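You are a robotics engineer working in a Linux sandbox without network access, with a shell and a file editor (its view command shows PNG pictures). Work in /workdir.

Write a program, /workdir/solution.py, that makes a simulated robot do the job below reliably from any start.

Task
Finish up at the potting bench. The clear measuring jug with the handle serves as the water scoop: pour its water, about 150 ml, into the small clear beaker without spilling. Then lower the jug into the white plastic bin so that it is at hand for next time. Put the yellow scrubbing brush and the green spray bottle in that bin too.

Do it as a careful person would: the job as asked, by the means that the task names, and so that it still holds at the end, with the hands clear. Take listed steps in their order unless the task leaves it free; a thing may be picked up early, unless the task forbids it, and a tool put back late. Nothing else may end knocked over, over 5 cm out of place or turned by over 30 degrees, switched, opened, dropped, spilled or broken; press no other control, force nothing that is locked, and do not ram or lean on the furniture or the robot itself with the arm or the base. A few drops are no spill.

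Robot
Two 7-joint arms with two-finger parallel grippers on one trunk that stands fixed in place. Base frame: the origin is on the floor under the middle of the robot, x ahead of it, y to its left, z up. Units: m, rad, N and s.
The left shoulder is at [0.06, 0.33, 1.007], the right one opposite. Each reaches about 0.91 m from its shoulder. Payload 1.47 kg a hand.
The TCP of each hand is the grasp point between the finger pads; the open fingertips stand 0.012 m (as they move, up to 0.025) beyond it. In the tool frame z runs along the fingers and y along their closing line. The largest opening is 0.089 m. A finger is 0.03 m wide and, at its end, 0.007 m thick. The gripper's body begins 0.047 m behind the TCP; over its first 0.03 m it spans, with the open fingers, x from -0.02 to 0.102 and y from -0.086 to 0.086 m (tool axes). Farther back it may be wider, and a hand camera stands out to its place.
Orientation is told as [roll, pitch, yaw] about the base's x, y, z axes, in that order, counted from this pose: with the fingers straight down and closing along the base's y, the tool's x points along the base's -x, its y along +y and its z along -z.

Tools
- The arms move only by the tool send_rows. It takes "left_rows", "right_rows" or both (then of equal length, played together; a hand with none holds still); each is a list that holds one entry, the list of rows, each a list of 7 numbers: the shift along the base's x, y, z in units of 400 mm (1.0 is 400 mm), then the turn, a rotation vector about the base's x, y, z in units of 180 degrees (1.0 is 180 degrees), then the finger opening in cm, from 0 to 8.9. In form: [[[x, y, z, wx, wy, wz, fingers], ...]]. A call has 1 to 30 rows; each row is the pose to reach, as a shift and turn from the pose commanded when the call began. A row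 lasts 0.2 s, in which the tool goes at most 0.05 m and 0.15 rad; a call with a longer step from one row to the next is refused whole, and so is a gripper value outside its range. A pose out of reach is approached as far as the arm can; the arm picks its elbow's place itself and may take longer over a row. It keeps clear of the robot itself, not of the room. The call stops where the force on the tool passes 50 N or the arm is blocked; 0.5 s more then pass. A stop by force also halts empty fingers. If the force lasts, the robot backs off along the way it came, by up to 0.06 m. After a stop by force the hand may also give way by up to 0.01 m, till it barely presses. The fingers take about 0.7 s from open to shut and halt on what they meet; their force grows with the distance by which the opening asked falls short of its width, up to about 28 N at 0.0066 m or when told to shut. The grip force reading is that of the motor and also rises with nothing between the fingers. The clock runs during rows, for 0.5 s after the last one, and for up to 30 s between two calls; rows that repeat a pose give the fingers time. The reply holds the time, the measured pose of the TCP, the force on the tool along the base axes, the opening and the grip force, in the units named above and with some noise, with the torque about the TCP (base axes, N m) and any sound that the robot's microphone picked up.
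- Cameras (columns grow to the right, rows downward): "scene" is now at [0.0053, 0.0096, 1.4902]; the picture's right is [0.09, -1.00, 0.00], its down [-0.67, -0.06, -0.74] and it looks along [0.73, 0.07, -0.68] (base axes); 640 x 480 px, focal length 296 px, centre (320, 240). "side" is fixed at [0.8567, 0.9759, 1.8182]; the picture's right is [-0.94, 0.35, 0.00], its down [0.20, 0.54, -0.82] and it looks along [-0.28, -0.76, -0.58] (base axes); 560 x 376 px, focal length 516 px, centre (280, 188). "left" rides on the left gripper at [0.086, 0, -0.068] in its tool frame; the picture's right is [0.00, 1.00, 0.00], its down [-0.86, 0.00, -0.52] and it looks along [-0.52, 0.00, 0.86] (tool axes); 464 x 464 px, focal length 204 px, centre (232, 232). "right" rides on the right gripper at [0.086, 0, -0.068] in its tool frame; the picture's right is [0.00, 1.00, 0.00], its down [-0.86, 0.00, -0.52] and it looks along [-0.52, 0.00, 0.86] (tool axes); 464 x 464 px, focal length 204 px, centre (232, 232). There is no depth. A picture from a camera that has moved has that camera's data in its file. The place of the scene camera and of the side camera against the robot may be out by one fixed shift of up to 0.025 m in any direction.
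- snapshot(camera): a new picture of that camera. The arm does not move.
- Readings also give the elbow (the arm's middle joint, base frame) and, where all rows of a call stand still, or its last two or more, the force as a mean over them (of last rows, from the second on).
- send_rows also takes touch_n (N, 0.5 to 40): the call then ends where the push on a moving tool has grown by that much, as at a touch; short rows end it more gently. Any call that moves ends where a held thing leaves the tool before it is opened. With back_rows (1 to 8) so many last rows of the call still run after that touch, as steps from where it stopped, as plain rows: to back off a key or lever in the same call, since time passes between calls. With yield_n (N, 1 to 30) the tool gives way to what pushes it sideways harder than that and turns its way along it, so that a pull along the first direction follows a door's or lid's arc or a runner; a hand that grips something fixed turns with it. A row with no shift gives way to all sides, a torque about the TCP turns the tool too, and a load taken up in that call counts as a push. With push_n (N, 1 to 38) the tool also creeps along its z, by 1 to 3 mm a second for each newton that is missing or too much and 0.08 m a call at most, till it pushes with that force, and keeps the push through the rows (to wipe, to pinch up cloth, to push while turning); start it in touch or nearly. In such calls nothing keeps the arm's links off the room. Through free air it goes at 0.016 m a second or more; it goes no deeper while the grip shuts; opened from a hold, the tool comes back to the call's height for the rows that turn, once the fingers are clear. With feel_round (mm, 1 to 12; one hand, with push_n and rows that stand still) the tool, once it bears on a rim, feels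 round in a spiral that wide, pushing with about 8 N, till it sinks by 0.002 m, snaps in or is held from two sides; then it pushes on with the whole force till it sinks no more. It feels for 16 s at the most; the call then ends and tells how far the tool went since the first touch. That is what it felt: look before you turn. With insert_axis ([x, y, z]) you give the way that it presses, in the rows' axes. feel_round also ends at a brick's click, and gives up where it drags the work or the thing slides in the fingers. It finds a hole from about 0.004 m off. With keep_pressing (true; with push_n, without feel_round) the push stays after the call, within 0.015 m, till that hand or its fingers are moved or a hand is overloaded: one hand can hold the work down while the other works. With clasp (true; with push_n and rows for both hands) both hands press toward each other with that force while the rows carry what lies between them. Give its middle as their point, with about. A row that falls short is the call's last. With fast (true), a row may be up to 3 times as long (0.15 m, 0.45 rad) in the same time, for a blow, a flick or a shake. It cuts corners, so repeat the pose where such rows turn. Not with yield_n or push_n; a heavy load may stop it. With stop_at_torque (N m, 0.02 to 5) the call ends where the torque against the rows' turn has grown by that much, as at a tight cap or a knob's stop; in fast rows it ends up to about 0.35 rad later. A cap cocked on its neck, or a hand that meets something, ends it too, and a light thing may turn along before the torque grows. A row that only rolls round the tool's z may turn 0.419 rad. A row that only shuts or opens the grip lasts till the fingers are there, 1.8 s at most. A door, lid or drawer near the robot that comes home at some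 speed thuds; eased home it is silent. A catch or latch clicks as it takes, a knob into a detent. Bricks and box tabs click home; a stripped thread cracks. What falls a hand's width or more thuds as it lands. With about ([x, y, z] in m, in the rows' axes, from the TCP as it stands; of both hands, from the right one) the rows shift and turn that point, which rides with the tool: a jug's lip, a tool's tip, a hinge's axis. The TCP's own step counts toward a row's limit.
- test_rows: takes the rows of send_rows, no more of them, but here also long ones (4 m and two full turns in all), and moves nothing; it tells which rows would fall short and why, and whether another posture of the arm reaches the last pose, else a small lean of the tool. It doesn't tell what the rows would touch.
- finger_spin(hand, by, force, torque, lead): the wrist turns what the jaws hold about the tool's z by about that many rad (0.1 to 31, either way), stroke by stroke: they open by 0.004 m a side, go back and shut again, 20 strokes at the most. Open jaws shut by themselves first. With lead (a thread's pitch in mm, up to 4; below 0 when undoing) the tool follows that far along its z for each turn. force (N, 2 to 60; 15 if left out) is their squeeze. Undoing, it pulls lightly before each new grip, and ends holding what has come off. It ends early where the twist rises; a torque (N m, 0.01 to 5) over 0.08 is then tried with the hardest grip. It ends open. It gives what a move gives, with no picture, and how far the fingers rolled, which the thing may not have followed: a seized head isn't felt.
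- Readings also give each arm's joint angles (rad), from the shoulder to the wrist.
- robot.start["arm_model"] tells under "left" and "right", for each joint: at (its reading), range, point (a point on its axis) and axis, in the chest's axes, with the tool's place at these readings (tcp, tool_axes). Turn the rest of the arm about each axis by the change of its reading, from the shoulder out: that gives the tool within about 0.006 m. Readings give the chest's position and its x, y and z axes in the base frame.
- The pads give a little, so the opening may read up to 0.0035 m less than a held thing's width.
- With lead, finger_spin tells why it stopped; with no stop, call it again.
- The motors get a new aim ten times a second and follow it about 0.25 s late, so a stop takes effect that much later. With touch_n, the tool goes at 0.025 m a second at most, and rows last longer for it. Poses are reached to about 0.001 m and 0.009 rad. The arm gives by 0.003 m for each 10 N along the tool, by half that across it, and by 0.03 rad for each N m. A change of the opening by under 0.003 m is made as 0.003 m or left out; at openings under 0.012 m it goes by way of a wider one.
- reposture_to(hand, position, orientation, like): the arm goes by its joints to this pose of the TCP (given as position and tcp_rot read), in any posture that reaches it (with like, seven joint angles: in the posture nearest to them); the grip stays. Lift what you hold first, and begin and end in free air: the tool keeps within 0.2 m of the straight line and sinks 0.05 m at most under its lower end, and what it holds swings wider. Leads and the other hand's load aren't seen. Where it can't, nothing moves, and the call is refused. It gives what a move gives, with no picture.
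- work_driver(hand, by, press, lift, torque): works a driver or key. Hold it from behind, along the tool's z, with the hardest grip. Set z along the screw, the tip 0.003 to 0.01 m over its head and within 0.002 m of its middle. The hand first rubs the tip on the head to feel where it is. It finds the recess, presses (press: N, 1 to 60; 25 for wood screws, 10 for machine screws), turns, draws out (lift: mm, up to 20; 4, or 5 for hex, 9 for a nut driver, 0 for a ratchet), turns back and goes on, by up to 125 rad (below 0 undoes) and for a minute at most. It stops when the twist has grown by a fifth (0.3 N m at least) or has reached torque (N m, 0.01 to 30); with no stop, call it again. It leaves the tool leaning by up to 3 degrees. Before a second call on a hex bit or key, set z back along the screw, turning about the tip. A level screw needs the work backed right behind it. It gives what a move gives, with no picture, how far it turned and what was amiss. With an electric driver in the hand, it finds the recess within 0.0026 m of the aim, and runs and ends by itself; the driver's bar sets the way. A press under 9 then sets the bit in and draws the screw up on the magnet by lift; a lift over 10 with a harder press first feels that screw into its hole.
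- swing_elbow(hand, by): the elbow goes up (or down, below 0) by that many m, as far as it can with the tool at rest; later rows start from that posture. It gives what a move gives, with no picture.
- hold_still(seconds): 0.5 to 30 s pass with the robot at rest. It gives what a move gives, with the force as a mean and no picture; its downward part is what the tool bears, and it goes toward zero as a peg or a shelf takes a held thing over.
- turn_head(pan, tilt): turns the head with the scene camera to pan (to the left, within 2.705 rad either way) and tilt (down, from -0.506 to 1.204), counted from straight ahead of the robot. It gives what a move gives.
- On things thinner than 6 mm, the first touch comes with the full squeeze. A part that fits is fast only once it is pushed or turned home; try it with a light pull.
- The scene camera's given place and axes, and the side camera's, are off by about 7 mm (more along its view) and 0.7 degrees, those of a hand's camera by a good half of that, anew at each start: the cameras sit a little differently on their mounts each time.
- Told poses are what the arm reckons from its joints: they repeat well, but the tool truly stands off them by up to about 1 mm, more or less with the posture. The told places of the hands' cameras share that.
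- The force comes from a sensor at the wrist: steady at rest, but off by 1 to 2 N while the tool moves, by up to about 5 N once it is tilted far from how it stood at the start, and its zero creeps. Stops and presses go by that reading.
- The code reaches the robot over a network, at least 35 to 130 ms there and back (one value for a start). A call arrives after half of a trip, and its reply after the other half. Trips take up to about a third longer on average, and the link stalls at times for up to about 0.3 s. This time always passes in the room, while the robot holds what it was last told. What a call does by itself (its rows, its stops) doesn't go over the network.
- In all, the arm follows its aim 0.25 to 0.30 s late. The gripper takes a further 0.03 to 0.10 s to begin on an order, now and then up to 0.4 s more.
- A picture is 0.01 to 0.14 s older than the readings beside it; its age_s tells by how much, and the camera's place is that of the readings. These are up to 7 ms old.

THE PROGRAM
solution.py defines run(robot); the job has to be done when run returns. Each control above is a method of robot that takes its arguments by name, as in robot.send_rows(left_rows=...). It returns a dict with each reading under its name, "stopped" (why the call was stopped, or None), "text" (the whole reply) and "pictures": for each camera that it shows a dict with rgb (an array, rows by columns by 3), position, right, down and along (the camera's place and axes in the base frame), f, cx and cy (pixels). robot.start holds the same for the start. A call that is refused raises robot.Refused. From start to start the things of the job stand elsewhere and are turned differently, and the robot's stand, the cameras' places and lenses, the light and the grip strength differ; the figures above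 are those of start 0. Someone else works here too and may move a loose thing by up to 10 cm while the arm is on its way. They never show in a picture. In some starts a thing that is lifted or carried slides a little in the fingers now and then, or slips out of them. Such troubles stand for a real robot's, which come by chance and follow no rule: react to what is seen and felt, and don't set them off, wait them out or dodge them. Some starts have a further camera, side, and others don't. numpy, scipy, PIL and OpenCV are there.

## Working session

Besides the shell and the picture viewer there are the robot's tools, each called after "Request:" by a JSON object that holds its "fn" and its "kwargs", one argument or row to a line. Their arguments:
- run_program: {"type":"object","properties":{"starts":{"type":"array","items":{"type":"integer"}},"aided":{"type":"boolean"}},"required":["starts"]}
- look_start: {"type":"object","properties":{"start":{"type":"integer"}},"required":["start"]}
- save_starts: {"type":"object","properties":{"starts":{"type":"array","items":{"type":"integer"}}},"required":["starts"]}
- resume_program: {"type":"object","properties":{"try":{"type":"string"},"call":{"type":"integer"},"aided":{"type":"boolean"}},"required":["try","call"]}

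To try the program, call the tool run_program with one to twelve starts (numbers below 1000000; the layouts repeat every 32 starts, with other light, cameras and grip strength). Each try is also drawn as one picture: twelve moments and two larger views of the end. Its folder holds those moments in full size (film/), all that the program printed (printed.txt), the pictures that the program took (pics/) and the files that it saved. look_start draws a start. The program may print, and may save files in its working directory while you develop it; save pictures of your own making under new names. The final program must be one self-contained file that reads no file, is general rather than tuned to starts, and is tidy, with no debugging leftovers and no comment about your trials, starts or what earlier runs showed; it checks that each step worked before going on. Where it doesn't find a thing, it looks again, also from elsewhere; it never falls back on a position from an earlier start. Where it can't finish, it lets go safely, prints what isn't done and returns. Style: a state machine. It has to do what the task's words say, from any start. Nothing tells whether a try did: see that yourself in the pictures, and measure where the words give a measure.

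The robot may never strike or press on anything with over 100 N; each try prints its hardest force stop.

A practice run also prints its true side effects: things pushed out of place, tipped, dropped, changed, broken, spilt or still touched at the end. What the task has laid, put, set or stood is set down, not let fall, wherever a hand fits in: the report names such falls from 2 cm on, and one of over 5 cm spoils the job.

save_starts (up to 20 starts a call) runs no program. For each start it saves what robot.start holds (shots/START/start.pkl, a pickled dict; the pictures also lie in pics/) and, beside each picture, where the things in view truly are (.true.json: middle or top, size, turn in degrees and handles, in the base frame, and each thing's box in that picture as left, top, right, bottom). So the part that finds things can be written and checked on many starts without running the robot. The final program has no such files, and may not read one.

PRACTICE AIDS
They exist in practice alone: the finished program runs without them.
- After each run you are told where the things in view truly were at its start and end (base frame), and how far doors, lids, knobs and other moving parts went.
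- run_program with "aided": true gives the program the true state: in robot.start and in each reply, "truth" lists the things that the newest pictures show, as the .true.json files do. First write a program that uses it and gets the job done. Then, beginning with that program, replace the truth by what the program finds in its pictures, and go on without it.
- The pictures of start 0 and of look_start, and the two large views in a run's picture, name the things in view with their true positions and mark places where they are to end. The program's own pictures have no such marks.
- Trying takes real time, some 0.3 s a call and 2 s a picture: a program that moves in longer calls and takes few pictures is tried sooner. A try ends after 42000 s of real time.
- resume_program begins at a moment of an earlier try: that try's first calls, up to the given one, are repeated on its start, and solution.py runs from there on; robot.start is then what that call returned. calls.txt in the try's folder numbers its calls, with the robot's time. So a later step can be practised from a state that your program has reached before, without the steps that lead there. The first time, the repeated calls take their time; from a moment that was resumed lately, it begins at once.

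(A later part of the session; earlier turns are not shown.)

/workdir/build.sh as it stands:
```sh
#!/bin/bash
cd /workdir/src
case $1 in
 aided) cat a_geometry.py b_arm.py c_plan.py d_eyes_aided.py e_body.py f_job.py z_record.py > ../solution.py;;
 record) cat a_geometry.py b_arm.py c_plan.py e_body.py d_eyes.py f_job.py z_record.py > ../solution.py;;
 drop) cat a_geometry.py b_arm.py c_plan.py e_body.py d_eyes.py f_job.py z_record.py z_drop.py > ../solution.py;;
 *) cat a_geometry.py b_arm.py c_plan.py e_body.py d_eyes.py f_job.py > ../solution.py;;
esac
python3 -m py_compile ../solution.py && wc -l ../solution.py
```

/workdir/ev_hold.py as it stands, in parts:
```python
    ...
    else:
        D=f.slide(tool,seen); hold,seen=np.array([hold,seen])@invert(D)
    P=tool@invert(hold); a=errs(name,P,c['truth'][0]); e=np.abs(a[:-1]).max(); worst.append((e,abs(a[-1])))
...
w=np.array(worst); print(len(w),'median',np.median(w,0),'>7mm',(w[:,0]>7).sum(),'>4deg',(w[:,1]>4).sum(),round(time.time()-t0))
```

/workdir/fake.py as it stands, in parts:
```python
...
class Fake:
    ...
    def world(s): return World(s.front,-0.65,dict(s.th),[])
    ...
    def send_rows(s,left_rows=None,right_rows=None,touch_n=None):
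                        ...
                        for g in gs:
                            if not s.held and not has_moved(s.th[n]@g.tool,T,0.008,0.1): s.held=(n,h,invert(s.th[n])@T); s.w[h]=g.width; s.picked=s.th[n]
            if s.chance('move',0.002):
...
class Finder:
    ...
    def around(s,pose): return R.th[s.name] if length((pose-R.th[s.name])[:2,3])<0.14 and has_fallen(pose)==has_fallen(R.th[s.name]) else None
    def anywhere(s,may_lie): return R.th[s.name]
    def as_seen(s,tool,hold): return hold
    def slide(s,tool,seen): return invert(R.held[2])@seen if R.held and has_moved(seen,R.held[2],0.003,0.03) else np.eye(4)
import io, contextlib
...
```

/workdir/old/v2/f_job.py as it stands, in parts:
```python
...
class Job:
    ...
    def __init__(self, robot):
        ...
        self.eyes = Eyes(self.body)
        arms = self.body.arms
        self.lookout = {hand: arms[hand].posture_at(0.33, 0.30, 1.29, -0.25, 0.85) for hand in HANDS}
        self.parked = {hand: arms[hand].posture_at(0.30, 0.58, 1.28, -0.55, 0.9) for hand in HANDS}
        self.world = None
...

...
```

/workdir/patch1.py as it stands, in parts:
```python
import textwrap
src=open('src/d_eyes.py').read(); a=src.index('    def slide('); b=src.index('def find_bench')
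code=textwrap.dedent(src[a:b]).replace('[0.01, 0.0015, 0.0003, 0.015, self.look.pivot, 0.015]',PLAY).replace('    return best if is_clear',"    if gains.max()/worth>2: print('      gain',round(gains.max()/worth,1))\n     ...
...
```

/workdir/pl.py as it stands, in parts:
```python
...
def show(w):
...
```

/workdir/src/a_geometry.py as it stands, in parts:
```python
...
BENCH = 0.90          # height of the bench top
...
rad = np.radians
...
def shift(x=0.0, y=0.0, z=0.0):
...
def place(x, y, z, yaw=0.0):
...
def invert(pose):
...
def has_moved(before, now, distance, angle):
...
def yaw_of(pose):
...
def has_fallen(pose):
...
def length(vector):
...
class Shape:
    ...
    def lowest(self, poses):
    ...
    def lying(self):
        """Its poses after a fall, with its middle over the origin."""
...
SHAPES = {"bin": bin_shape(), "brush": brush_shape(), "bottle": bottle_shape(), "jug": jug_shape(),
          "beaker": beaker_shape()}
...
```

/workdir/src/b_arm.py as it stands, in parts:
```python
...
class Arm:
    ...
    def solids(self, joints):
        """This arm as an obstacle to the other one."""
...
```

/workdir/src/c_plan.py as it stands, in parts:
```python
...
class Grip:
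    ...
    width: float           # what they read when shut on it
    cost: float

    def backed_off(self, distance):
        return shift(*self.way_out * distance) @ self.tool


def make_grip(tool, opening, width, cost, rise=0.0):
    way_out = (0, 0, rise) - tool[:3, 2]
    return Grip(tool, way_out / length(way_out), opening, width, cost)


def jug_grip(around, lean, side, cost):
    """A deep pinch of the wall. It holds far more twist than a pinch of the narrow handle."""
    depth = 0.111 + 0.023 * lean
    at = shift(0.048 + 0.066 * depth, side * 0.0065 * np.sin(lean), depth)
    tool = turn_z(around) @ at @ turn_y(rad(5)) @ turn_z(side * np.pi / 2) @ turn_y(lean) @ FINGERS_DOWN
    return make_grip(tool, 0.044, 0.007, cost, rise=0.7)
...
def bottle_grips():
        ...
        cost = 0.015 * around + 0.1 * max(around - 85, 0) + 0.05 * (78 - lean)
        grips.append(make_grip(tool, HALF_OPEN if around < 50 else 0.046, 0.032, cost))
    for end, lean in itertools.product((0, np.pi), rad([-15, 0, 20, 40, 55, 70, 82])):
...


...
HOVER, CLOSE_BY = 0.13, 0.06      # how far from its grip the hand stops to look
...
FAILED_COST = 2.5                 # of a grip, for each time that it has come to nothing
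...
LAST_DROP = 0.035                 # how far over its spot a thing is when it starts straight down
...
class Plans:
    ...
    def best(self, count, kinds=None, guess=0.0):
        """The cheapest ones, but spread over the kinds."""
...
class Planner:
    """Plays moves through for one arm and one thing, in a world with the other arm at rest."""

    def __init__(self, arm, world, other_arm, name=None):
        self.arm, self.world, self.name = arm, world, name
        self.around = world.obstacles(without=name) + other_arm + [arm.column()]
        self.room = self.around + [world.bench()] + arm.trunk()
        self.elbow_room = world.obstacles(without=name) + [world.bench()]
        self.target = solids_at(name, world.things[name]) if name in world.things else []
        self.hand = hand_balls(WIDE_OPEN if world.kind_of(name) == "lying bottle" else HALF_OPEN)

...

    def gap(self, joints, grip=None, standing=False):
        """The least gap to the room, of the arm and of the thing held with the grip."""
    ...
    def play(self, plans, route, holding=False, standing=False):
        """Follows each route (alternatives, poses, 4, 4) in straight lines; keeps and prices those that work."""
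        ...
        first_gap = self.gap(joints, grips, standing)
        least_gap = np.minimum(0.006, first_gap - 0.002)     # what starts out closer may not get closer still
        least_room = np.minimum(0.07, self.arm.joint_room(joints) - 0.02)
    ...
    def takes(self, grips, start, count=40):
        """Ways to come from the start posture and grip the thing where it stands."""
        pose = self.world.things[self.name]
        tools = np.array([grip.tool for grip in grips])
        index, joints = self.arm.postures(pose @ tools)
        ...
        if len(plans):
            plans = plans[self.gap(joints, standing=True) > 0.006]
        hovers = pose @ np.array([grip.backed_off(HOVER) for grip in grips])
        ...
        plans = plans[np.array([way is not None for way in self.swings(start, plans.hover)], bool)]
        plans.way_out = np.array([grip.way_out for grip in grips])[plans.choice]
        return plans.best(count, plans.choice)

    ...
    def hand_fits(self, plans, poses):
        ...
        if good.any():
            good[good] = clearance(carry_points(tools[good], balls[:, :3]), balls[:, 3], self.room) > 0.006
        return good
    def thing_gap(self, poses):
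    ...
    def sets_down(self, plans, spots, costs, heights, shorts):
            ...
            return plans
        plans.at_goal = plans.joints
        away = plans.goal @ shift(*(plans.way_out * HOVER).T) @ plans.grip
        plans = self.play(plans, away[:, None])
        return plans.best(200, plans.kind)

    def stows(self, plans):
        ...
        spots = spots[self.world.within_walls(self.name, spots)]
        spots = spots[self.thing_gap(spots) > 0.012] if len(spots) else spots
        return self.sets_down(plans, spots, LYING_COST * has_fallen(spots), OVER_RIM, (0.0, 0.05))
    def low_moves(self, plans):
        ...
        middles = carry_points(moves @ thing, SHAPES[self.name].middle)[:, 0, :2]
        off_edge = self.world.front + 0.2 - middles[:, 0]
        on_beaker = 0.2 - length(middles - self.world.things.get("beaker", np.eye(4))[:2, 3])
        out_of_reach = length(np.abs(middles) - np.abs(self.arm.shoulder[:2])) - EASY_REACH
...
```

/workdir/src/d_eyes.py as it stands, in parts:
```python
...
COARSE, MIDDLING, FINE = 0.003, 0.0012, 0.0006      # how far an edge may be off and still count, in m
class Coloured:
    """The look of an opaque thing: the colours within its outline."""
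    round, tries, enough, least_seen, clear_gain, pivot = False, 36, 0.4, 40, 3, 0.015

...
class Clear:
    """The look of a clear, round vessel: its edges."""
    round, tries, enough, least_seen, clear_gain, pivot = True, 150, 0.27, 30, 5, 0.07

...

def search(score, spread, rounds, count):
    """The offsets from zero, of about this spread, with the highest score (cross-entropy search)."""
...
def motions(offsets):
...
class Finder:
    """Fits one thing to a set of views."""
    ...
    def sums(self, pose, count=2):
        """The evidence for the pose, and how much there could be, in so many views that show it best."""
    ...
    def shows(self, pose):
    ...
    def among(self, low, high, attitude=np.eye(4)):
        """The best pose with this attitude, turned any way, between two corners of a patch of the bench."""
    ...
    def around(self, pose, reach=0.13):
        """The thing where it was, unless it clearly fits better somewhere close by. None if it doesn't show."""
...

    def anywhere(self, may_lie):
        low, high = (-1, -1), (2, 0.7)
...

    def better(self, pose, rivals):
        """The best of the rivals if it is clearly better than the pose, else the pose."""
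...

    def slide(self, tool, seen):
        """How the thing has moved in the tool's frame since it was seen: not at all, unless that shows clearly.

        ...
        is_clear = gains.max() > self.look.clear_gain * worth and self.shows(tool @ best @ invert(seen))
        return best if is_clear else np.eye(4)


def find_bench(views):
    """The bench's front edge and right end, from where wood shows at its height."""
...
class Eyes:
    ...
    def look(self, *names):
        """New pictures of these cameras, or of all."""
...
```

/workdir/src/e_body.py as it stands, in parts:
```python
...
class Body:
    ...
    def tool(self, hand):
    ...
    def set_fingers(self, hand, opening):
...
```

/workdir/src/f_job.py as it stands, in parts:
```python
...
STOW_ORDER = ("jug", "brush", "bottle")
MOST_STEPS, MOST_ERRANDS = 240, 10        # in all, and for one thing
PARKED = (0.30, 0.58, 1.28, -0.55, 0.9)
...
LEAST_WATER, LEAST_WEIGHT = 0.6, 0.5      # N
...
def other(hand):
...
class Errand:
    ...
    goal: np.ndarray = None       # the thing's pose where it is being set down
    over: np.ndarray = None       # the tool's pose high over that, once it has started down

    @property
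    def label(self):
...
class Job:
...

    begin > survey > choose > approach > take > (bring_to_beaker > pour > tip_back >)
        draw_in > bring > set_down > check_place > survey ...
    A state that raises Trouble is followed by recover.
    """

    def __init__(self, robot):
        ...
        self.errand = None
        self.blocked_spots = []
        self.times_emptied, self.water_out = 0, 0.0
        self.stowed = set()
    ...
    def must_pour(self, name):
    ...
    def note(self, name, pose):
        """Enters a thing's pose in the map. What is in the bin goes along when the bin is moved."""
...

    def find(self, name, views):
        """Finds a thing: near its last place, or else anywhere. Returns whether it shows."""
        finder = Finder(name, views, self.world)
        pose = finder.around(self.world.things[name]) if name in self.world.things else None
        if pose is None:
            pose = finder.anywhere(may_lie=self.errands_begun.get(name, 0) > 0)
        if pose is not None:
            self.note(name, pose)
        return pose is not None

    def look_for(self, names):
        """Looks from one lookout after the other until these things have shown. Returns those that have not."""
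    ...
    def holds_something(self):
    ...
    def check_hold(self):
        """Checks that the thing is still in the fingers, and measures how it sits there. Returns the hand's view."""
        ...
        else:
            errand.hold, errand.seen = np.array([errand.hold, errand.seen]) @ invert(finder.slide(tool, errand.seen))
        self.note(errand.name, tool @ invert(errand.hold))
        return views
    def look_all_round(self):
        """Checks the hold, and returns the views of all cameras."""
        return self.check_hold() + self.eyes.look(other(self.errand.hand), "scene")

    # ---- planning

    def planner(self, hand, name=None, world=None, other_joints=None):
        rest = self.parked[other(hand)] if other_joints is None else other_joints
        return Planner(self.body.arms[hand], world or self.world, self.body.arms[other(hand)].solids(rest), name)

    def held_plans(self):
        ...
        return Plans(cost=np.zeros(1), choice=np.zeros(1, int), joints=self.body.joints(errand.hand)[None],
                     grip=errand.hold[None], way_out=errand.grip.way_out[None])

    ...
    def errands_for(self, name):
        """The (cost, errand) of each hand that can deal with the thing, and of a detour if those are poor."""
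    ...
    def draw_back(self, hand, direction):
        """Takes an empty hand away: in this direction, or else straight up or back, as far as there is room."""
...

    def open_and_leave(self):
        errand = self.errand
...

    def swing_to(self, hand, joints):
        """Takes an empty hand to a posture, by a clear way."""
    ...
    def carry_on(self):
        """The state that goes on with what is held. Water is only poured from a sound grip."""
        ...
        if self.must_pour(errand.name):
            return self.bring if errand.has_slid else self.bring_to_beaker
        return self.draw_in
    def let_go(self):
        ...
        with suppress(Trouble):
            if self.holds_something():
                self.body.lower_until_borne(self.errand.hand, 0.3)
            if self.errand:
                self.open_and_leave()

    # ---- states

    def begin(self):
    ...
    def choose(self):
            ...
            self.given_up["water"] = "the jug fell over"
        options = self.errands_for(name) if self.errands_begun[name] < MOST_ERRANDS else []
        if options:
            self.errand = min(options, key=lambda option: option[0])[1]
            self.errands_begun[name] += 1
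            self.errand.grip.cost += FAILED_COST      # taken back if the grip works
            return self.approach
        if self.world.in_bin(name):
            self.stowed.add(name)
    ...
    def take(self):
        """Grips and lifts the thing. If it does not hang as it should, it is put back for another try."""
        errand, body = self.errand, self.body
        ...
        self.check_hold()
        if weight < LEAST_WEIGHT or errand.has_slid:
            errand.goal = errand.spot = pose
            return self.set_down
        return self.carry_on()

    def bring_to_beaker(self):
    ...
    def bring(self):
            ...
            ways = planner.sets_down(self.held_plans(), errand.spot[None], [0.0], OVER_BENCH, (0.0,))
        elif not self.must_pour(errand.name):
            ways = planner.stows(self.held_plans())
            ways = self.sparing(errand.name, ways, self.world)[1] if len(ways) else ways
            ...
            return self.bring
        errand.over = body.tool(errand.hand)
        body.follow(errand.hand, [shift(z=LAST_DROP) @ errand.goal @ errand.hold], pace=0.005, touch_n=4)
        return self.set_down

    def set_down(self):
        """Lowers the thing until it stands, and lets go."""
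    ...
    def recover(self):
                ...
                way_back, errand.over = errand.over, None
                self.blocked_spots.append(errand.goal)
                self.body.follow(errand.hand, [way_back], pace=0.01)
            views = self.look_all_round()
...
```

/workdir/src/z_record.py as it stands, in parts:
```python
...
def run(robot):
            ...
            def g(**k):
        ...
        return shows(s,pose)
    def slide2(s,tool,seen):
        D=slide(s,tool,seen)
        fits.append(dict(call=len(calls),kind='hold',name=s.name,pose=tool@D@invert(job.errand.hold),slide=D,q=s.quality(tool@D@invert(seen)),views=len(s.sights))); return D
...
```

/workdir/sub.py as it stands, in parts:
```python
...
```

```bash
cd /workdir && mkdir -p old/v5 && cp src/*.py old/v5/ && cat > ed1.py <<'E'
from sub import sub
sub('src/c_plan.py',
("""    cost: float

    def backed_off(self, distance):
        return shift(*self.way_out * distance) @ self.tool


def make_grip(tool, opening, width, cost, rise=0.0):
    way_out = (0, 0, rise) - tool[:3, 2]
    return Grip(tool, way_out / length(way_out), opening, width, cost)
""","""    cost: float
    catches: bool          # whether the thing, if it slides, comes to rest on the fingers

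    def backed_off(self, distance):
        return shift(*self.way_out * distance) @ self.tool

    def leaving(self, hold):
        \"\"\"The open hand's way out. To get from under what rests on it, it first goes back to where it gripped.\"\"\"
        first = self.tool if self.catches else hold
        return np.array([first, shift(*self.way_out * HOVER) @ first])


def make_grip(tool, opening, width, cost, rise=0.0, catches=False):
    way_out = (0, 0, rise) - tool[:3, 2]
    return Grip(tool, way_out / length(way_out), opening, width, cost, catches)
"""),
("HALF_OPEN if around < 50 else 0.046, 0.032, cost))","HALF_OPEN if around < 50 else 0.046, 0.032, cost, catches=True))"),
("""    \"\"\"Plays moves through for one arm and one thing, in a world with the other arm at rest.\"\"\"

    def __init__(self, arm, world, other_arm, name=None):
        self.arm, self.world, self.name = arm, world, name
""","""    \"\"\"Plays moves through for one arm and one thing, in a world with the other arm at rest.

    A tight planner is content with narrower gaps, and tries more grips.
    \"\"\"

    def __init__(self, arm, world, other_arm, name=None, tight=False):
        self.arm, self.world, self.name = arm, world, name
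        self.margin, self.breadth = (0.002, 4) if tight else (0.006, 1)
"""),
("np.minimum(0.006, first_gap - 0.002)     # what","np.minimum(self.margin, first_gap - 0.002)     # what"),
("""        pose = self.world.things[self.name]
        tools = np.array""","""        pose, count = self.world.things[self.name], count * self.breadth
        tools = np.array"""),
("self.gap(joints, standing=True) > 0.006]","self.gap(joints, standing=True) > self.margin]"),
("        plans.way_out = np.array([grip.way_out for grip in grips])[plans.choice]\n","        plans.leaving = np.array([grip.leaving(grip.tool) for grip in grips])[plans.choice]\n"),
("balls[:, 3], self.room) > 0.006","balls[:, 3], self.room) > self.margin"),
("""        away = plans.goal @ shift(*(plans.way_out * HOVER).T) @ plans.grip
        plans = self.play(plans, away[:, None])
        return plans.best(200, plans.kind)""","""        plans = self.play(plans, plans.goal[:, None] @ plans.leaving)
        return plans.best(200, plans.kind)"""),
("        plans.at_goal = plans.joints\n",""),
("self.thing_gap(spots) > 0.012]","self.thing_gap(spots) > self.margin + 0.006]"),
("""        off_edge = self.world.front + 0.2 - middles[:, 0]
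""","""        off_edge = 0.2 - np.min(middles - (self.world.front, self.world.right_end), 1)
"""),
)
sub('src/f_job.py',
("""    over: np.ndarray = None       # the tool's pose high over that, once it has started down
""","""    over: np.ndarray = None       # the tool's pose high over that, once it has started down
    setbacks: int = 0             # how often it has met something on its way down
"""),
("""    begin > survey > choose > approach > take > (bring_to_beaker > pour > tip_back >)
        draw_in > bring > set_down > check_place > survey ...
    A state that raises Trouble is followed by recover.
""","""    begin > survey > choose > approach > take > (bring_to_beaker > pour > tip_back >)
        draw_in > bring > set_down > check_place > survey ...
    What has slid in the fingers goes by put_back to set_down. A state that raises Trouble is followed by recover.
"""),
("""        self.blocked_spots = []
""","""        self.tight = False        # whether the errand makes do with narrow gaps
        self.blocked_spots = []
"""),
(("""    def find(self, name, views):""","    def look_for"),'''    def find(self, name, views):
        """Finds a thing: near its last place, or else anywhere. Returns whether it shows."""
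        finder, handled = Finder(name, views, self.world), self.errands_begun.get(name, 0) > 0
        pose = finder.around(self.world.things[name]) if name in self.world.things else None
        if pose is None or handled:
            pose = finder.anywhere(may_lie=handled, unless=pose)
        if pose is not None:
            self.note(name, pose)
        return pose is not None

'''),
("""        return Planner(self.body.arms[hand], world or self.world, self.body.arms[other(hand)].solids(rest), name)
""","""        arms = self.body.arms
        return Planner(arms[hand], world or self.world, arms[other(hand)].solids(rest), name, self.tight)
"""),
("way_out=errand.grip.way_out[None])","leaving=errand.grip.leaving(errand.hold)[None])"),
(("    def open_and_leave(self):","    def swing_to"),'''    def open_and_leave(self, by_way_of=None):
        errand, body = self.errand, self.body
        body.set_fingers(errand.hand, errand.grip.opening)
        errand.hold = None
        if by_way_of is not None and has_moved(body.tool(errand.hand), by_way_of, 0.004, rad(4)):
            body.follow(errand.hand, [by_way_of], pace=0.003, twist=0.03, touch_n=9)
        thing = body.tool(errand.hand) @ invert(errand.grip.tool)
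        self.draw_back(errand.hand, thing[:3, :3] @ errand.grip.way_out)

'''),
("""        options = self.errands_for(name) if self.errands_begun[name] < MOST_ERRANDS else []
        if options:
            self.errand = min(options, key=lambda option: option[0])[1]
            self.errands_begun[name] += 1
            self.errand.grip.cost += FAILED_COST      # taken back if the grip works
            return self.approach
""","""        for self.tight in (False, True):
            options = self.errands_for(name) if self.errands_begun[name] < MOST_ERRANDS else []
            if options:
                self.errand = min(options, key=lambda option: option[0])[1]
                self.errands_begun[name] += 1
                self.errand.grip.cost += FAILED_COST      # taken back if the grip works
                return self.approach
"""),
("""        if weight < LEAST_WEIGHT or errand.has_slid:
            errand.goal = errand.spot = pose
            return self.set_down
        return self.carry_on()
""","""        return self.put_back if weight < LEAST_WEIGHT or errand.has_slid else self.carry_on()

    def put_back(self):
        \"\"\"Stands the thing on the bench right below the hand, for a new grip.\"\"\"
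        errand = self.errand
        pose = self.world.things[errand.name]
        if not has_fallen(pose):
            pose = place(*pose[:3, 3], yaw_of(pose))
        errand.goal = errand.spot = shift(z=BENCH - SHAPES[errand.name].lowest(pose)) @ pose
        self.body.follow(errand.hand, [shift(z=0.015) @ errand.goal @ errand.hold], pace=0.004, twist=0.03)
        return self.set_down
"""),
('''        """Grips and lifts the thing. If it does not hang as it should, it is put back for another try."""''','''        """Grips and lifts the thing, and checks that it hangs as it should."""'''),
("""                self.check_hold()
        return self.bring
""","""                self.check_hold()
                if errand.has_slid:
                    return self.put_back
        return self.bring
"""),
("        elif not self.must_pour(errand.name):\n","        elif not self.must_pour(errand.name) and errand.setbacks < MOST_SETBACKS:\n"),
("""        errand.over = body.tool(errand.hand)
        body.follow(errand.hand, [shift(z=LAST_DROP) @ errand.goal @ errand.hold], pace=0.005, touch_n=4)
        return self.set_down
""","""        errand.over = body.tool(errand.hand)
        last_stop = shift(z=LAST_DROP) @ errand.goal @ errand.hold
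        body.follow(errand.hand, [last_stop], pace=0.005, touch_n=4)
        return self.set_down
"""),
("        self.open_and_leave()\n        return self.check_place","        self.open_and_leave(errand.goal @ errand.grip.tool if errand.grip.catches else None)\n        return self.check_place"),
("""                self.blocked_spots.append(errand.goal)
""","""                errand.setbacks += 1
                self.blocked_spots.append(errand.goal)
"""),
("MOST_STEPS, MOST_ERRANDS = 240, 10        # in all, and for one thing","MOST_STEPS, MOST_ERRANDS, MOST_SETBACKS = 240, 10, 2      # in all, for one thing, and in one errand"),
)
sub('src/d_eyes.py',
(("    def anywhere(self, may_lie):","    def better"),'''    def anywhere(self, may_lie, unless=None):
        """The best pose on the whole bench, unless the given one is about as good. None if it doesn't show."""
        attitudes = [np.eye(4)] + self.shape.lying() * may_lie
        poses = [unless] * (unless is not None) + [self.among((-1, -1), (2, 0.85), attitude) for attitude in attitudes]
        pose = self.better(poses[0], poses[1:])
        return pose if self.shows(pose) else None

'''))
E
python3 ed1.py && grep -n "at_goal\|way_out" src/*.py
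```

```text
src/c_plan.py:6:    way_out: np.ndarray    # the direction, in the thing's frame, from which the hand comes
src/c_plan.py:13:        return shift(*self.way_out * distance) @ self.tool
src/c_plan.py:18:        return np.array([first, shift(*self.way_out * HOVER) @ first])
src/c_plan.py:22:    way_out = (0, 0, rise) - tool[:3, 2]
src/c_plan.py:23:    return Grip(tool, way_out / length(way_out), opening, width, cost, catches)
src/f_job.py:276:        self.draw_back(errand.hand, thing[:3, :3] @ errand.grip.way_out)
```

```bash
cd /workdir && cat > ed2.py <<'E'
from sub import sub
sub('src/f_job.py',
("""        for self.tight in (False, True):
            options""","""        for tight in (False, True):
            self.tight = tight
            options"""),
("""        last_stop = shift(z=LAST_DROP) @ errand.goal @ errand.hold
        body.follow(errand.hand, [last_stop], pace=0.005, touch_n=4)
""","""        body.follow(errand.hand, [shift(z=LAST_DROP) @ errand.goal @ errand.hold], pace=0.005, touch_n=4)
"""),
("                errand.setbacks += 1\n",""),
("""        if self.holds_something():
            if errand.pour:
""","""        if self.holds_something():
            errand.setbacks += 1
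            if errand.setbacks > 2 * MOST_SETBACKS:
                self.let_go()
                return self.survey
            if errand.pour:
"""),
("# how often it has met something on its way down","# troubles since it was gripped; after a few, it is set down for a new grip"),
("240, 10, 2 ","240, 10, 3 "),
("return self.bring if errand.has_slid else self.bring_to_beaker","return self.bring if errand.has_slid or errand.setbacks >= MOST_SETBACKS else self.bring_to_beaker"),
)
sub('src/d_eyes.py',
("""        attitudes = [np.eye(4)] + self.shape.lying() * may_lie
        poses = [unless] * (unless is not None) + [self.among((-1, -1), (2, 0.85), attitude) for attitude in attitudes]
        pose""","""        attitudes, leftmost = ([np.eye(4), *self.shape.lying()], 0.9) if may_lie else ([np.eye(4)], 0.7)
        poses = [] if unless is None else [unless]
        poses += [self.among((-1, -1), (2, leftmost), attitude) for attitude in attitudes]
        pose"""),
("""    round, tries, enough, least_seen, clear_gain, pivot = False, 36, 0.4, 40, 3, 0.015""","""    round, tries, enough, least_seen = False, 36, 0.4, 40"""),
("""    round, tries, enough, least_seen, clear_gain, pivot = True, 150, 0.27, 30, 5, 0.07""","""    round, tries, enough, least_seen = True, 150, 0.27, 30"""),
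("""def search(score,""","""# How a held thing may move: downward, across the pads and along their closing line in m, and about the tool's axes
# in rad. A slide counts if it fits the picture better by so many per cent.
STILL = np.array([0.0022, 0.0003, 0.0001, 0.0034, 0.016, 0.0034])
SLIDES = {"jug": (np.array([0.01, 0.0015, 0.0003, 0.015, 0.07, 0.015]), 5),
          "brush": (np.array([0.025, 0.003, 0.0003, 0.015, 0.03, 0.015]), 4),
          "bottle": (np.array([0.02, 0.005, 0.0015, 0.06, 0.4, 0.2]), 7)}


def search(score,"""),
(('''        """How the thing has moved in the tool's frame''',"def find_bench"),'''        """How the thing has moved in the tool's frame since it was seen: not at all, unless that shows clearly."""
        loose, clear_gain = SLIDES[self.name]
        worth = 0.01 * self.sums(tool @ invert(seen))[1]
        down = -tool[2, :3] * (1, 0, 1) / (length(tool[2, [0, 2]]) + 1e-9)
        ways = np.array([down, np.cross(down, (0, 1, 0)), (0, 1, 0)])

        def slides(offsets):
            return motions(np.c_[offsets[:, :3] @ ways, offsets[:, 3:]])

        def score(offsets, play=loose, leeway=FINE):
            strain = np.sum((offsets / play) ** 2, 1) + (np.minimum(offsets[:, 0], 0) / 0.002) ** 2
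            return self.score(tool @ slides(offsets) @ invert(seen), leeway) - worth * strain

        def close_in(offsets, spread, play=loose, leeway=FINE):
            return offsets + search(lambda more: score(offsets + more, play, leeway), spread * play, 8, self.look.tries)

        same = close_in(np.zeros(6), 0.45, STILL)
        firsts = same, close_in(same, 1.0, leeway=COARSE)
        others = np.array([close_in(close_in(first, 0.3, leeway=MIDDLING), 0.15) for first in firsts])
        gains = score(others) - score(same[None])
        best = slides(others)[np.argmax(gains)]
        return best if gains.max() > clear_gain * worth and self.shows(tool @ best @ invert(seen)) else np.eye(4)


'''))
E
python3 ed2.py && cat > patch1.py <<'E'
import textwrap
src=open('src/d_eyes.py').read(); a=src.index('    def slide('); b=src.index('def find_bench')
code=textwrap.dedent(src[a:b]).replace('    return best if',"    if gains.max()/worth>2: print('      gain',round(gains.max()/worth,1))\n    return best if")
exec(code); Finder.slide=slide
E
export OMP_NUM_THREADS=1
timeout 550 python3 ev_hold.py bottle "exec(open('patch1.py').read())" > /tmp/a.txt &
timeout 550 python3 ev_hold.py brush "exec(open('patch1.py').read())" > /tmp/b.txt; wait; grep -v "017_start\(16\|26\|25\|23\|7\) " /tmp/a.txt | tr -s ' ' | awk '/gain/{printf "%s ",$2;next}{print}'; echo; cat /tmp/b.txt
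```

```text
2.1 4.4 2.6 26.8 015_start5 152 ['take'] err [ 7 -2 -3 -2] true tilt 8 D [-15. 0. 1.] [-1. -6. 1.] q 0.86
4.1 5.4 6.3 23.2 016_start13 110 ['bring'] err [ 24 -10 2 16] true tilt 1 D [-4. 1. 1.] [ 1. 17. 0.] q 0.59
016_start13 114 ['bring'] err [ 24 -11 1 17] true tilt 0 D [0. 0. 0.] [0. 0. 0.] q 0.66
8.1 016_start15 124 ['bring'] err [10 -1 -2 7] true tilt 0 D [-4. 1. 0.] [1. 6. 2.] q 0.79
3.9 2.2 4.5 2.8 3.0 3.5 43.4 12.9 4.5 5.7 9.3 65.1 7.0 25.3 48.8 6.5 2.4 50.6 11.3 14.2 2.9 2.2 2.8 28.5 36.1 36.5 36.4 35.4 35.7 4.0 3.7 22.1 017_start29 167 ['take'] err [11 -5 -3 -4] true tilt 16 D [-17. -0. -2.] [ 0. -12. 1.] q 0.89
50.2 017_start31 191 ['take'] err [ 1 2 -1 -1] true tilt 9 D [-18. -1. -0.] [-2. -5. -7.] q 0.85
41.5 2.2 2.4 4.6 6.9 7.5 144 median [4. 0.] >7mm 22 >4deg 16 68

      gain 4.4
016_start21 106 ['take'] err [-3 -5 12 -2 -5 12  0] true tilt 0 D [-9.  0. 10.] [-0. -0.  0.] q 0.98
016_start21 145 ['recover'] err [-3 -5 11 -2 -4 11  0] true tilt 0 D [0. 0. 0.] [0. 0. 0.] q 0.98
016_start21 149 ['bring'] err [-3 -5 12 -3 -4 12  0] true tilt 1 D [0. 0. 0.] [0. 0. 0.] q 0.97
017_start28 171 ['take'] err [ 0  2 -3  0  2 -6  6] true tilt 94 D [0. 0. 0.] [0. 0. 0.] q 0.86
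017_start28 174 ['take'] err [ 0  2 -2  0  2 -6  6] true tilt 94 D [0. 0. 0.] [0. 0. 0.] q 0.77
017_start28 176 ['draw_in'] err [ 0  2 -2  0  2 -6  6] true tilt 94 D [0. 0. 0.] [0. 0. 0.] q 0.77
017_start28 178 ['bring'] err [-1  2 -2  0  3 -5  5] true tilt 105 D [0. 0. 0.] [0. 0. 0.] q 0.91
      gain 10.9
017_start29 106 ['take'] err [-2  2  4 -3  1  4  0] true tilt 0 D [-7.  0. 16.] [-0.  0.  0.] q 0.97
      gain 18.8
017_start31 125 ['draw_in'] err [ 1 -2  6  0  0  6 -1] true tilt 1 D [-6. -0. 26.] [ 0.  0. -0.] q 0.95
017_start7 152 ['take'] err [ -1   2  -6  -1   2 -10   5] true tilt 92 D [0. 0. 0.] [0. 0. 0.] q 0.74
017_start7 155 ['take'] err [ -1   2  -7  -1   2 -10   5] true tilt 92 D [0. 0. 0.] [0. 0. 0.] q 0.7
017_start7 157 ['draw_in'] err [ -1   1  -7  -1   2 -11   5] true tilt 92 D [0. 0. 0.] [0. 0. 0.] q 0.71
017_start7 159 ['bring'] err [  3   3  -6   3   4 -10   5] true tilt 105 D [0. 0. 0.] [0. 0. 0.] q 0.89
141 median [1. 0.] >7mm 7 >4deg 8 35
```

```bash
cd /workdir && cat > ed3.py <<'E'
from sub import sub
sub('src/d_eyes.py',
(("# How a held thing may move","def search(score,"),'''# How a held thing may move: downward, across the pads and along their closing line in m, and about the tool's axes
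# in rad. A slide counts if it fits the picture better by so many per cent. What is caught by the fingers also tilts.
STILL = np.array([0.0022, 0.0003, 0.0001, 0.0034, 0.016, 0.0034])
SLIDES = {"jug": (np.array([0.01, 0.0015, 0.0003, 0.015, 0.07, 0.015]), 5),
          "brush": (np.array([0.025, 0.003, 0.0003, 0.015, 0.03, 0.015]), 4),
          "bottle": (np.array([0.01, 0.0015, 0.0003, 0.015, 0.015, 0.015]), 6),
          "caught": (np.array([0.02, 0.005, 0.0015, 0.06, 0.5, 0.25]), 10)}


'''),
("def slide(self, tool, seen):","def slide(self, tool, seen, catches):"),
("SLIDES[self.name]","SLIDES[\"caught\" if catches else self.name]"))
sub('src/f_job.py',
("""            errand.hold, errand.seen = np.array([errand.hold, errand.seen]) @ invert(finder.slide(tool, errand.seen))
""","""            back = invert(finder.slide(tool, errand.seen, errand.grip.catches))
            errand.hold, errand.seen = errand.hold @ back, errand.seen @ back
"""))
sub('src/z_record.py',("slide2(s,tool,seen):","slide2(s,tool,seen,catches):"),("D=slide(s,tool,seen)","D=slide(s,tool,seen,catches)"))
sub('ev_hold.py',("f.slide(tool,seen)","f.slide(tool,seen,name=='bottle' and 0.1<c['grip'][2,3]<0.18)"))
sub('fake.py',("def slide(s,tool,seen):","def slide(s,tool,seen,catches):"),("def anywhere(s,may_lie):","def anywhere(s,may_lie,unless=None):"),
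("s.w[h]=g.width; s.picked=s.th[n]","s.w[h]=g.width; s.picked=s.th[n]; s.ev+=['head']*(n=='bottle' and not g.catches)"))
E
python3 ed3.py; ./build.sh; export OMP_NUM_THREADS=1
timeout 550 python3 ev_hold.py bottle "exec(open('patch1.py').read())" > /tmp/a.txt &
timeout 550 python3 ev_hold.py jug "exec(open('patch1.py').read())" > /tmp/b.txt; wait; grep -v "017_start\(16\|26\|25\|23\|7\) " /tmp/a.txt | tr -s ' ' | awk '/gain/{printf "%s ",$2;next}{print}'; echo; cat /tmp/b.txt | tr -s ' ' | awk '/gain/{printf "%s ",$2;next}{print}' | cut -c1-170
```

```text
1989 ../solution.py
2.1 2.3 4.5 2.3 26.9 015_start5 152 ['take'] err [ 6 -1 -3 -1] true tilt 8 D [-14. -0. 0.] [-0. -7. 2.] q 0.86
4.0 3.4 13.9 016_start13 110 ['bring'] err [3 0 3 1] true tilt 1 D [ 2. 0. -1.] [-0. 2. 0.] q 0.55
4.4 3.8 2.2 2.5 2.6 3.0 3.5 40.9 5.6 5.8 6.8 11.3 12.6 12.9 2.0 49.0 5.9 2.5 49.6 9.0 5.6 2.3 2.8 28.5 36.2 36.5 36.5 35.4 35.9 22.5 017_start29 167 ['take'] err [10 -4 -3 -3] true tilt 16 D [-16. -0. -3.] [ 1. -12. 1.] q 0.9
50.4 017_start31 191 ['take'] err [ 1 1 -1 0] true tilt 9 D [-18. -1. -0.] [-2. -5. -7.] q 0.85
42.0 2.5 2.9 4.0 6.1 6.0 10.1 144 median [4. 0.] >7mm 25 >4deg 17 66

3.3 3.0 2.9 2.1 6.1 015_start11 30 ['pour'] err [ 2 -2 -5 1 0 -6 0] true tilt 60 D [-0. -0. 3.] [-1. 2. 1.] q 0.66
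4.6 3.9 2.3 10.8 015_start17 27 ['pour'] err [ 0 3 -4 1 0 -1 3] true tilt 18 D [-2. -0. 4.] [-1. -1. -0.] q 0.66
5.2 015_start17 29 ['pour'] err [ 1 2 -4 4 0 -4 0] true tilt 42 D [-0. -0. -1.] [-1. 3. -0.] q 0.79
7.1 015_start17 31 ['pour'] err [ 2 5 -2 3 2 -1 1] true tilt 60 D [0. 0. 1.] [-0. -2. -0.] q 0.64
2.1 6.6 015_start17 40 ['bring'] err [ 1 -1 -3 4 0 -3 2] true tilt 2 D [ 1. -0. -2.] [ 0. 3. -0.] q 0.43
5.9 015_start2 28 ['pour'] err [ 1 1 0 -1 2 0 0] true tilt 45 D [-1. -0. 0.] [0. 0. 1.] q 0.45
2.3 6.0 2.7 2.1 4.0 2.6 3.5 4.4 5.3 015_start4 30 ['pour'] err [ 4 1 0 2 3 -1 -1] true tilt 62 D [-1. 0. 1.] [1. 1. 1.] q 0.49
2.2 5.8 4.0 67.6 015_start5 27 ['pour'] err [ 1 0 1 -1 -4 3 1] true tilt 14 D [-6. -0. 8.] [-0. 5. -0.] q 0.69
27.6 015_start5 29 ['pour'] err [ 1 -1 1 -2 -3 3 1] true tilt 40 D [-2. -0. 1.] [ 0. 4. -1.] q 0.72
2.7 2.4 6.0 015_start5 85 ['bring'] err [ 2 2 -3 1 1 -6 1] true tilt 2 D [-1. -0. 1.] [ 1. 3. -0.] q 0.33
6.2 015_start6 27 ['pour'] err [ 2 0 -3 0 -2 -5 -2] true tilt 20 D [-1. -0. 1.] [-1. 2. 0.] q 0.45
2.4 5.6 015_start7 30 ['pour'] err [ 3 0 -2 4 0 -2 0] true tilt 61 D [-1. 0. -0.] [-0. 2. 1.] q 0.61
3.5 2.4 2.7 3.7 3.1 2.9 2.6 2.8 3.3 3.2 2.8 4.5 3.8 8.5 016_start14 29 ['pour'] err [ 1 2 -6 0 3 -7 -1] true tilt 44 D [-0. -0. 4.] [ 0. 2. -1.] q 0.63
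3.7 016_start14 38 ['tip_back'] err [ 0 0 -7 -1 1 -8 -1] true tilt 21 D [0. 0. 0.] [0. 0. 0.] q 0.56
2.2 2.0 3.0 4.2 19.3 016_start16 37 ['tip_back'] err [-2 -1 -1 -1 -2 0 1] true tilt 16 D [0. 0. 1.] [-1. 3. -0.] q 0.58
4.9 2.9 2.5 3.6 2.6 5.7 016_start19 31 ['pour'] err [1 1 0 0 0 1 0] true tilt 62 D [ 1. -0. -1.] [ 1. -0. -0.] q 0.54
5.1 016_start19 38 ['tip_back'] err [1 0 0 0 0 1 0] true tilt 20 D [1. 0. 1.] [ 0. -0. 0.] q 0.66
2.4 7.0 016_start20 39 ['bring'] err [ 1 -1 -4 5 0 -4 1] true tilt 6 D [-1. 0. 2.] [0. 6. 0.] q 0.27
4.8 2.5 5.3 016_start21 29 ['pour'] err [ 1 1 2 -1 1 3 0] true tilt 41 D [-1. 0. 0.] [ 1. 4. -0.] q 0.71
28.1 016_start21 38 ['tip_back'] err [ 1 1 0 -2 2 1 -1] true tilt 16 D [-1. -0. 0.] [ 1. 5. -0.] q 0.77
2.8 6.0 016_start30 26 ['pour'] err [ 0 -2 -5 1 0 -9 -3] true tilt 20 D [-1. 0. 4.] [ 1. 3. -0.] q 0.48
016_start30 37 ['tip_back'] err [ 1 -1 -5 2 1 -9 -3] true tilt 23 D [0. 0. 0.] [0. 0. 0.] q 0.41
3.5 016_start30 39 ['bring'] err [ 3 -1 -5 2 -2 -9 -2] true tilt 2 D [0. 0. 0.] [0. 0. 0.] q 0.1
3.3 10.7 9.8 10.4 016_start31 39 ['tip_back'] err [ 0 0 0 1 -3 0 0] true tilt 21 D [-0. -0. -0.] [0. 3. 0.] q 0.32
5.2 016_start4 26 ['pour'] err [ 2 -1 -3 3 1 -5 -1] true tilt 20 D [-1. 0. 2.] [1. 2. 0.] q 0.5
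2.3 2.6 2.6 2.1 2.8 3.4 2.1 2.2 9.6 017_start0 47 ['recover'] err [-11 -1 20 -40 -12 19 -4] true tilt 4 D [0. 0. 0.] [0. 0. 0.] q 0.0
9.3 017_start0 51 ['bring'] err [ -8 -5 22 -28 -30 22 -2] true tilt 2 D [0. 0. 0.] [0. 0. 0.] q -0.03
6.6 017_start16 26 ['pour'] err [-2 -1 -1 -1 -2 3 2] true tilt 17 D [ 0. -0. 0.] [ 1. 1. -1.] q 0.62
3.5 3.0 4.4 3.0 2.5 017_start22 66 ['take'] err [-2 7 2 0 8 5 2] true tilt 87 D [0. 0. 0.] [0. 0. 0.] q 0.55
2.2 017_start22 69 ['take'] err [-3 7 2 0 8 4 2] true tilt 87 D [0. 0. 0.] [0. 0. 0.] q 0.47
2.8 017_start22 71 ['draw_in'] err [-2 7 2 0 8 4 2] true tilt 87 D [0. 0. 0.] [0. 0. 0.] q 0.45
017_start22 74 ['bring'] err [-2 -1 8 -6 1 8 -2] true tilt 2 D [0. 0. 0.] [0. 0. 0.] q 0.19
5.8 017_start23 27 ['pour'] err [-2 -3 4 -2 -1 9 3] true tilt 20 D [ 1. 0. -2.] [-1. -3. -0.] q 0.48
017_start23 29 ['pour'] err [-1 -1 6 0 2 9 3] true tilt 42 D [0. 0. 0.] [0. 0. 0.] q 0.34
017_start23 31 ['pour'] err [0 0 5 2 4 8 3] true tilt 59 D [0. 0. 0.] [0. 0. 0.] q 0.17
5.3 017_start23 39 ['tip_back'] err [ 0 -2 2 -1 -1 3 1] true tilt 18 D [-0. -0. 2.] [-0. 3. -0.] q 0.52
50.7 017_start23 48 ['recover'] err [ -5 1 0 -27 15 -2 0] true tilt 7 D [-8. 0. 23.] [-0. 7. 0.] q 0.47
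017_start23 52 ['bring'] err [ -8 -2 2 -35 8 2 -2] true tilt 2 D [0. 0. 0.] [0. 0. 0.] q 0.09
5.0 017_start24 27 ['pour'] err [-1 3 -1 3 3 1 2] true tilt 19 D [-1. 0. -1.] [-1. -1. -0.] q 0.45
3.1 5.0 4.5 4.1 2.6 4.0 017_start26 27 ['pour'] err [-5 3 5 -2 5 12 6] true tilt 14 D [0. 0. 0.] [0. 0. 0.] q 0.07
10.6 017_start26 29 ['pour'] err [ 0 0 -2 1 3 1 1] true tilt 41 D [-1. 0. 4.] [0. 5. 1.] q 0.44
9.3 017_start26 31 ['pour'] err [-2 1 0 2 4 2 3] true tilt 58 D [-1. -0. 1.] [ 1. 3. -0.] q 0.41
9.0 017_start26 39 ['tip_back'] err [ 2 1 -5 0 3 -4 0] true tilt 18 D [-2. -0. 3.] [0. 3. 1.] q 0.44
49.7 017_start27 23 ['take'] err [-1 -2 0 0 -2 0 0] true tilt 1 D [-15. 0. 18.] [-1. -0. 1.] q 0.6
2.9 2.8 2.1 5.6 3.3 2.3 2.9 3.5 7.0 2.6 5.0 017_start29 28 ['pour'] err [ 1 2 1 -1 2 1 0] true tilt 44 D [-1. -0. 2.] [ 0. 1. -0.] q 0.61
6.3 017_start29 74 ['bring'] err [-2 -3 0 1 -2 -1 -5] true tilt 5 D [0. 0. 0.] [0. 0. 0.] q 0.02
4.3 017_start31 27 ['pour'] err [-3 -2 5 2 -6 12 5] true tilt 15 D [0. 0. 0.] [0. 0. 0.] q -0.06
17.0 017_start31 29 ['pour'] err [ 2 2 4 5 -2 5 1] true tilt 37 D [ 1. -0. -2.] [1. 5. 1.] q 0.42
11.3 017_start31 31 ['pour'] err [ 1 2 7 6 -2 9 2] true tilt 53 D [-2. 0. -0.] [ 0. 0. -1.] q 0.31
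3.2 017_start31 38 ['tip_back'] err [-6 -2 9 -1 -6 18 6] true tilt 7 D [0. 0. 0.] [0. 0. 0.] q 0.15
3.7 017_start31 40 ['draw_in'] err [-6 -2 9 -1 -6 17 6] true tilt 7 D [0. 0. 0.] [0. 0. 0.] q 0.17
017_start31 74 ['bring'] err [-4 1 1 -4 2 7 -5] true tilt 5 D [0. 0. 0.] [0. 0. 0.] q 0.09
3.2 2.5 2.8 3.1 293 median [3. 1.] >7mm 20 >4deg 6 77
```

```bash
cd /workdir && export OMP_NUM_THREADS=1; (timeout 570 python3 fake.py 0 $(seq 0 2 31) > /tmp/a.txt &) ; timeout 570 python3 fake.py 0 $(seq 1 2 31) > /tmp/b.txt; sleep 5; cat /tmp/a.txt /tmp/b.txt | sort -n | cut -c1-200
```

```text
0 OK [1, 1, 1] [] [] 1.3/7(1s) 2.3/5(1s) 1.9/2(0s) calls 90 rows 497 pics 42 15s
1 OK [1, 1, 1] [] [] 1.1/8(2s) 3.6/6(1s) 1.8/2(0s) calls 89 rows 505 pics 43 16s
2 OK [1, 1, 1] [] [] 2.5/8(2s) 1.1/5(0s) 3.5/4(0s) calls 89 rows 486 pics 43 14s
3 OK [1, 1, 1] [] [] 1.1/6(2s) 1.8/4(1s) 1.7/2(0s) calls 90 rows 504 pics 43 20s
4 OK [1, 1, 1] [] [] 2.3/12(1s) 3.8/7(1s) 2.2/2(0s) calls 87 rows 502 pics 43 8s
5 OK [1, 1, 1] [] [] 1.2/10(7s) 2.9/9(3s) 1.2/1(0s) calls 87 rows 503 pics 42 30s
6 OK [1, 1, 1] [] ['head'] 1.9/11(3s) 2.6/9(2s) 1.3/1(0s) calls 93 rows 507 pics 43 26s
7 OK [1, 1, 1] [] [] 1.4/10(10s) 3.0/9(1s) 3.0/3(0s) calls 87 rows 489 pics 43 24s
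8 OK [1, 1, 1] [] [] 4.6/12(2s) 2.6/7(1s) 3.0/3(0s) calls 89 rows 524 pics 43 13s
9 OK [1, 1, 1] [] [] 1.2/5(3s) 1.2/3(1s) 1.4/1(0s) calls 88 rows 468 pics 43 20s
10 OK [2, 1, 1] [] [] 1.3/5(3s) 1.8/4(1s) 1.1/1(0s) calls 111 rows 549 pics 54 28s
11 OK [1, 1, 1] [] [] 1.9/11(1s) 2.5/7(1s) 2.3/2(0s) calls 88 rows 481 pics 43 10s
12 OK [1, 1, 1] [] [] 1.8/7(3s) 2.1/5(2s) 1.6/2(0s) calls 90 rows 528 pics 42 25s
13 OK [1, 1, 1] [] ['head'] 1.3/11(2s) 4.4/9(1s) 1.2/1(0s) calls 90 rows 498 pics 42 24s
14 OK [1, 1, 1] [] [] 2.1/8(2s) 1.2/5(0s) 2.9/3(0s) calls 89 rows 509 pics 43 18s
15 OK [1, 1, 1] [] ['head'] 1.5/9(3s) 1.8/7(1s) 2.4/2(0s) calls 89 rows 528 pics 43 18s
16 OK [1, 1, 1] [] ['head'] 1.4/11(7s) 3.4/8(1s) 1.4/1(0s) calls 88 rows 499 pics 43 22s
17 OK [1, 1, 1] [] [] 1.2/10(2s) 1.8/4(1s) 1.3/1(0s) calls 88 rows 488 pics 43 20s
18 OK [1, 1, 1] [] [] 1.2/11(2s) 5.4/9(1s) 2.8/3(0s) calls 87 rows 491 pics 43 15s
19 OK [1, 1, 1] [] [] 1.1/7(3s) 1.6/5(1s) 1.8/2(0s) calls 90 rows 523 pics 43 24s
20 OK [1, 1, 1] [] [] 1.1/5(3s) 1.1/4(1s) 1.0/1(0s) calls 87 rows 474 pics 43 22s
21 OK [1, 1, 1] [] [] 1.6/11(2s) 6.9/9(2s) 2.0/2(0s) calls 88 rows 520 pics 43 16s
22 OK [1, 1, 1] [] [] 1.6/7(2s) 1.1/5(0s) 1.8/2(0s) calls 89 rows 500 pics 43 16s
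23 OK [1, 1, 1] [] [] 3.5/10(2s) 2.8/6(1s) 2.5/3(0s) calls 88 rows 489 pics 43 16s
24 OK [1, 1, 1] [] [] 1.5/8(2s) 4.3/7(1s) 1.2/1(0s) calls 87 rows 502 pics 42 22s
25 OK [1, 1, 1] [] [] 1.1/8(3s) 1.9/6(2s) 1.6/2(0s) calls 89 rows 513 pics 43 21s
26 OK [1, 1, 1] [] [] 3.1/10(3s) 1.5/6(0s) 1.8/2(0s) calls 90 rows 522 pics 43 17s
27 OK [1, 1, 1] [] [] 1.7/9(3s) 1.1/5(1s) 1.7/2(0s) calls 89 rows 491 pics 43 18s
28 OK [1, 1, 1] [] [] 1.7/8(3s) 1.1/6(0s) 3.7/4(0s) calls 90 rows 509 pics 43 18s
29 OK [1, 1, 1] [] [] 1.1/9(2s) 5.5/7(2s) 1.2/1(0s) calls 87 rows 487 pics 43 19s
31 OK [1, 1, 1] [] [] 1.2/10(2s) 2.7/7(1s) 1.6/2(0s) calls 91 rows 544 pics 43 22s
```

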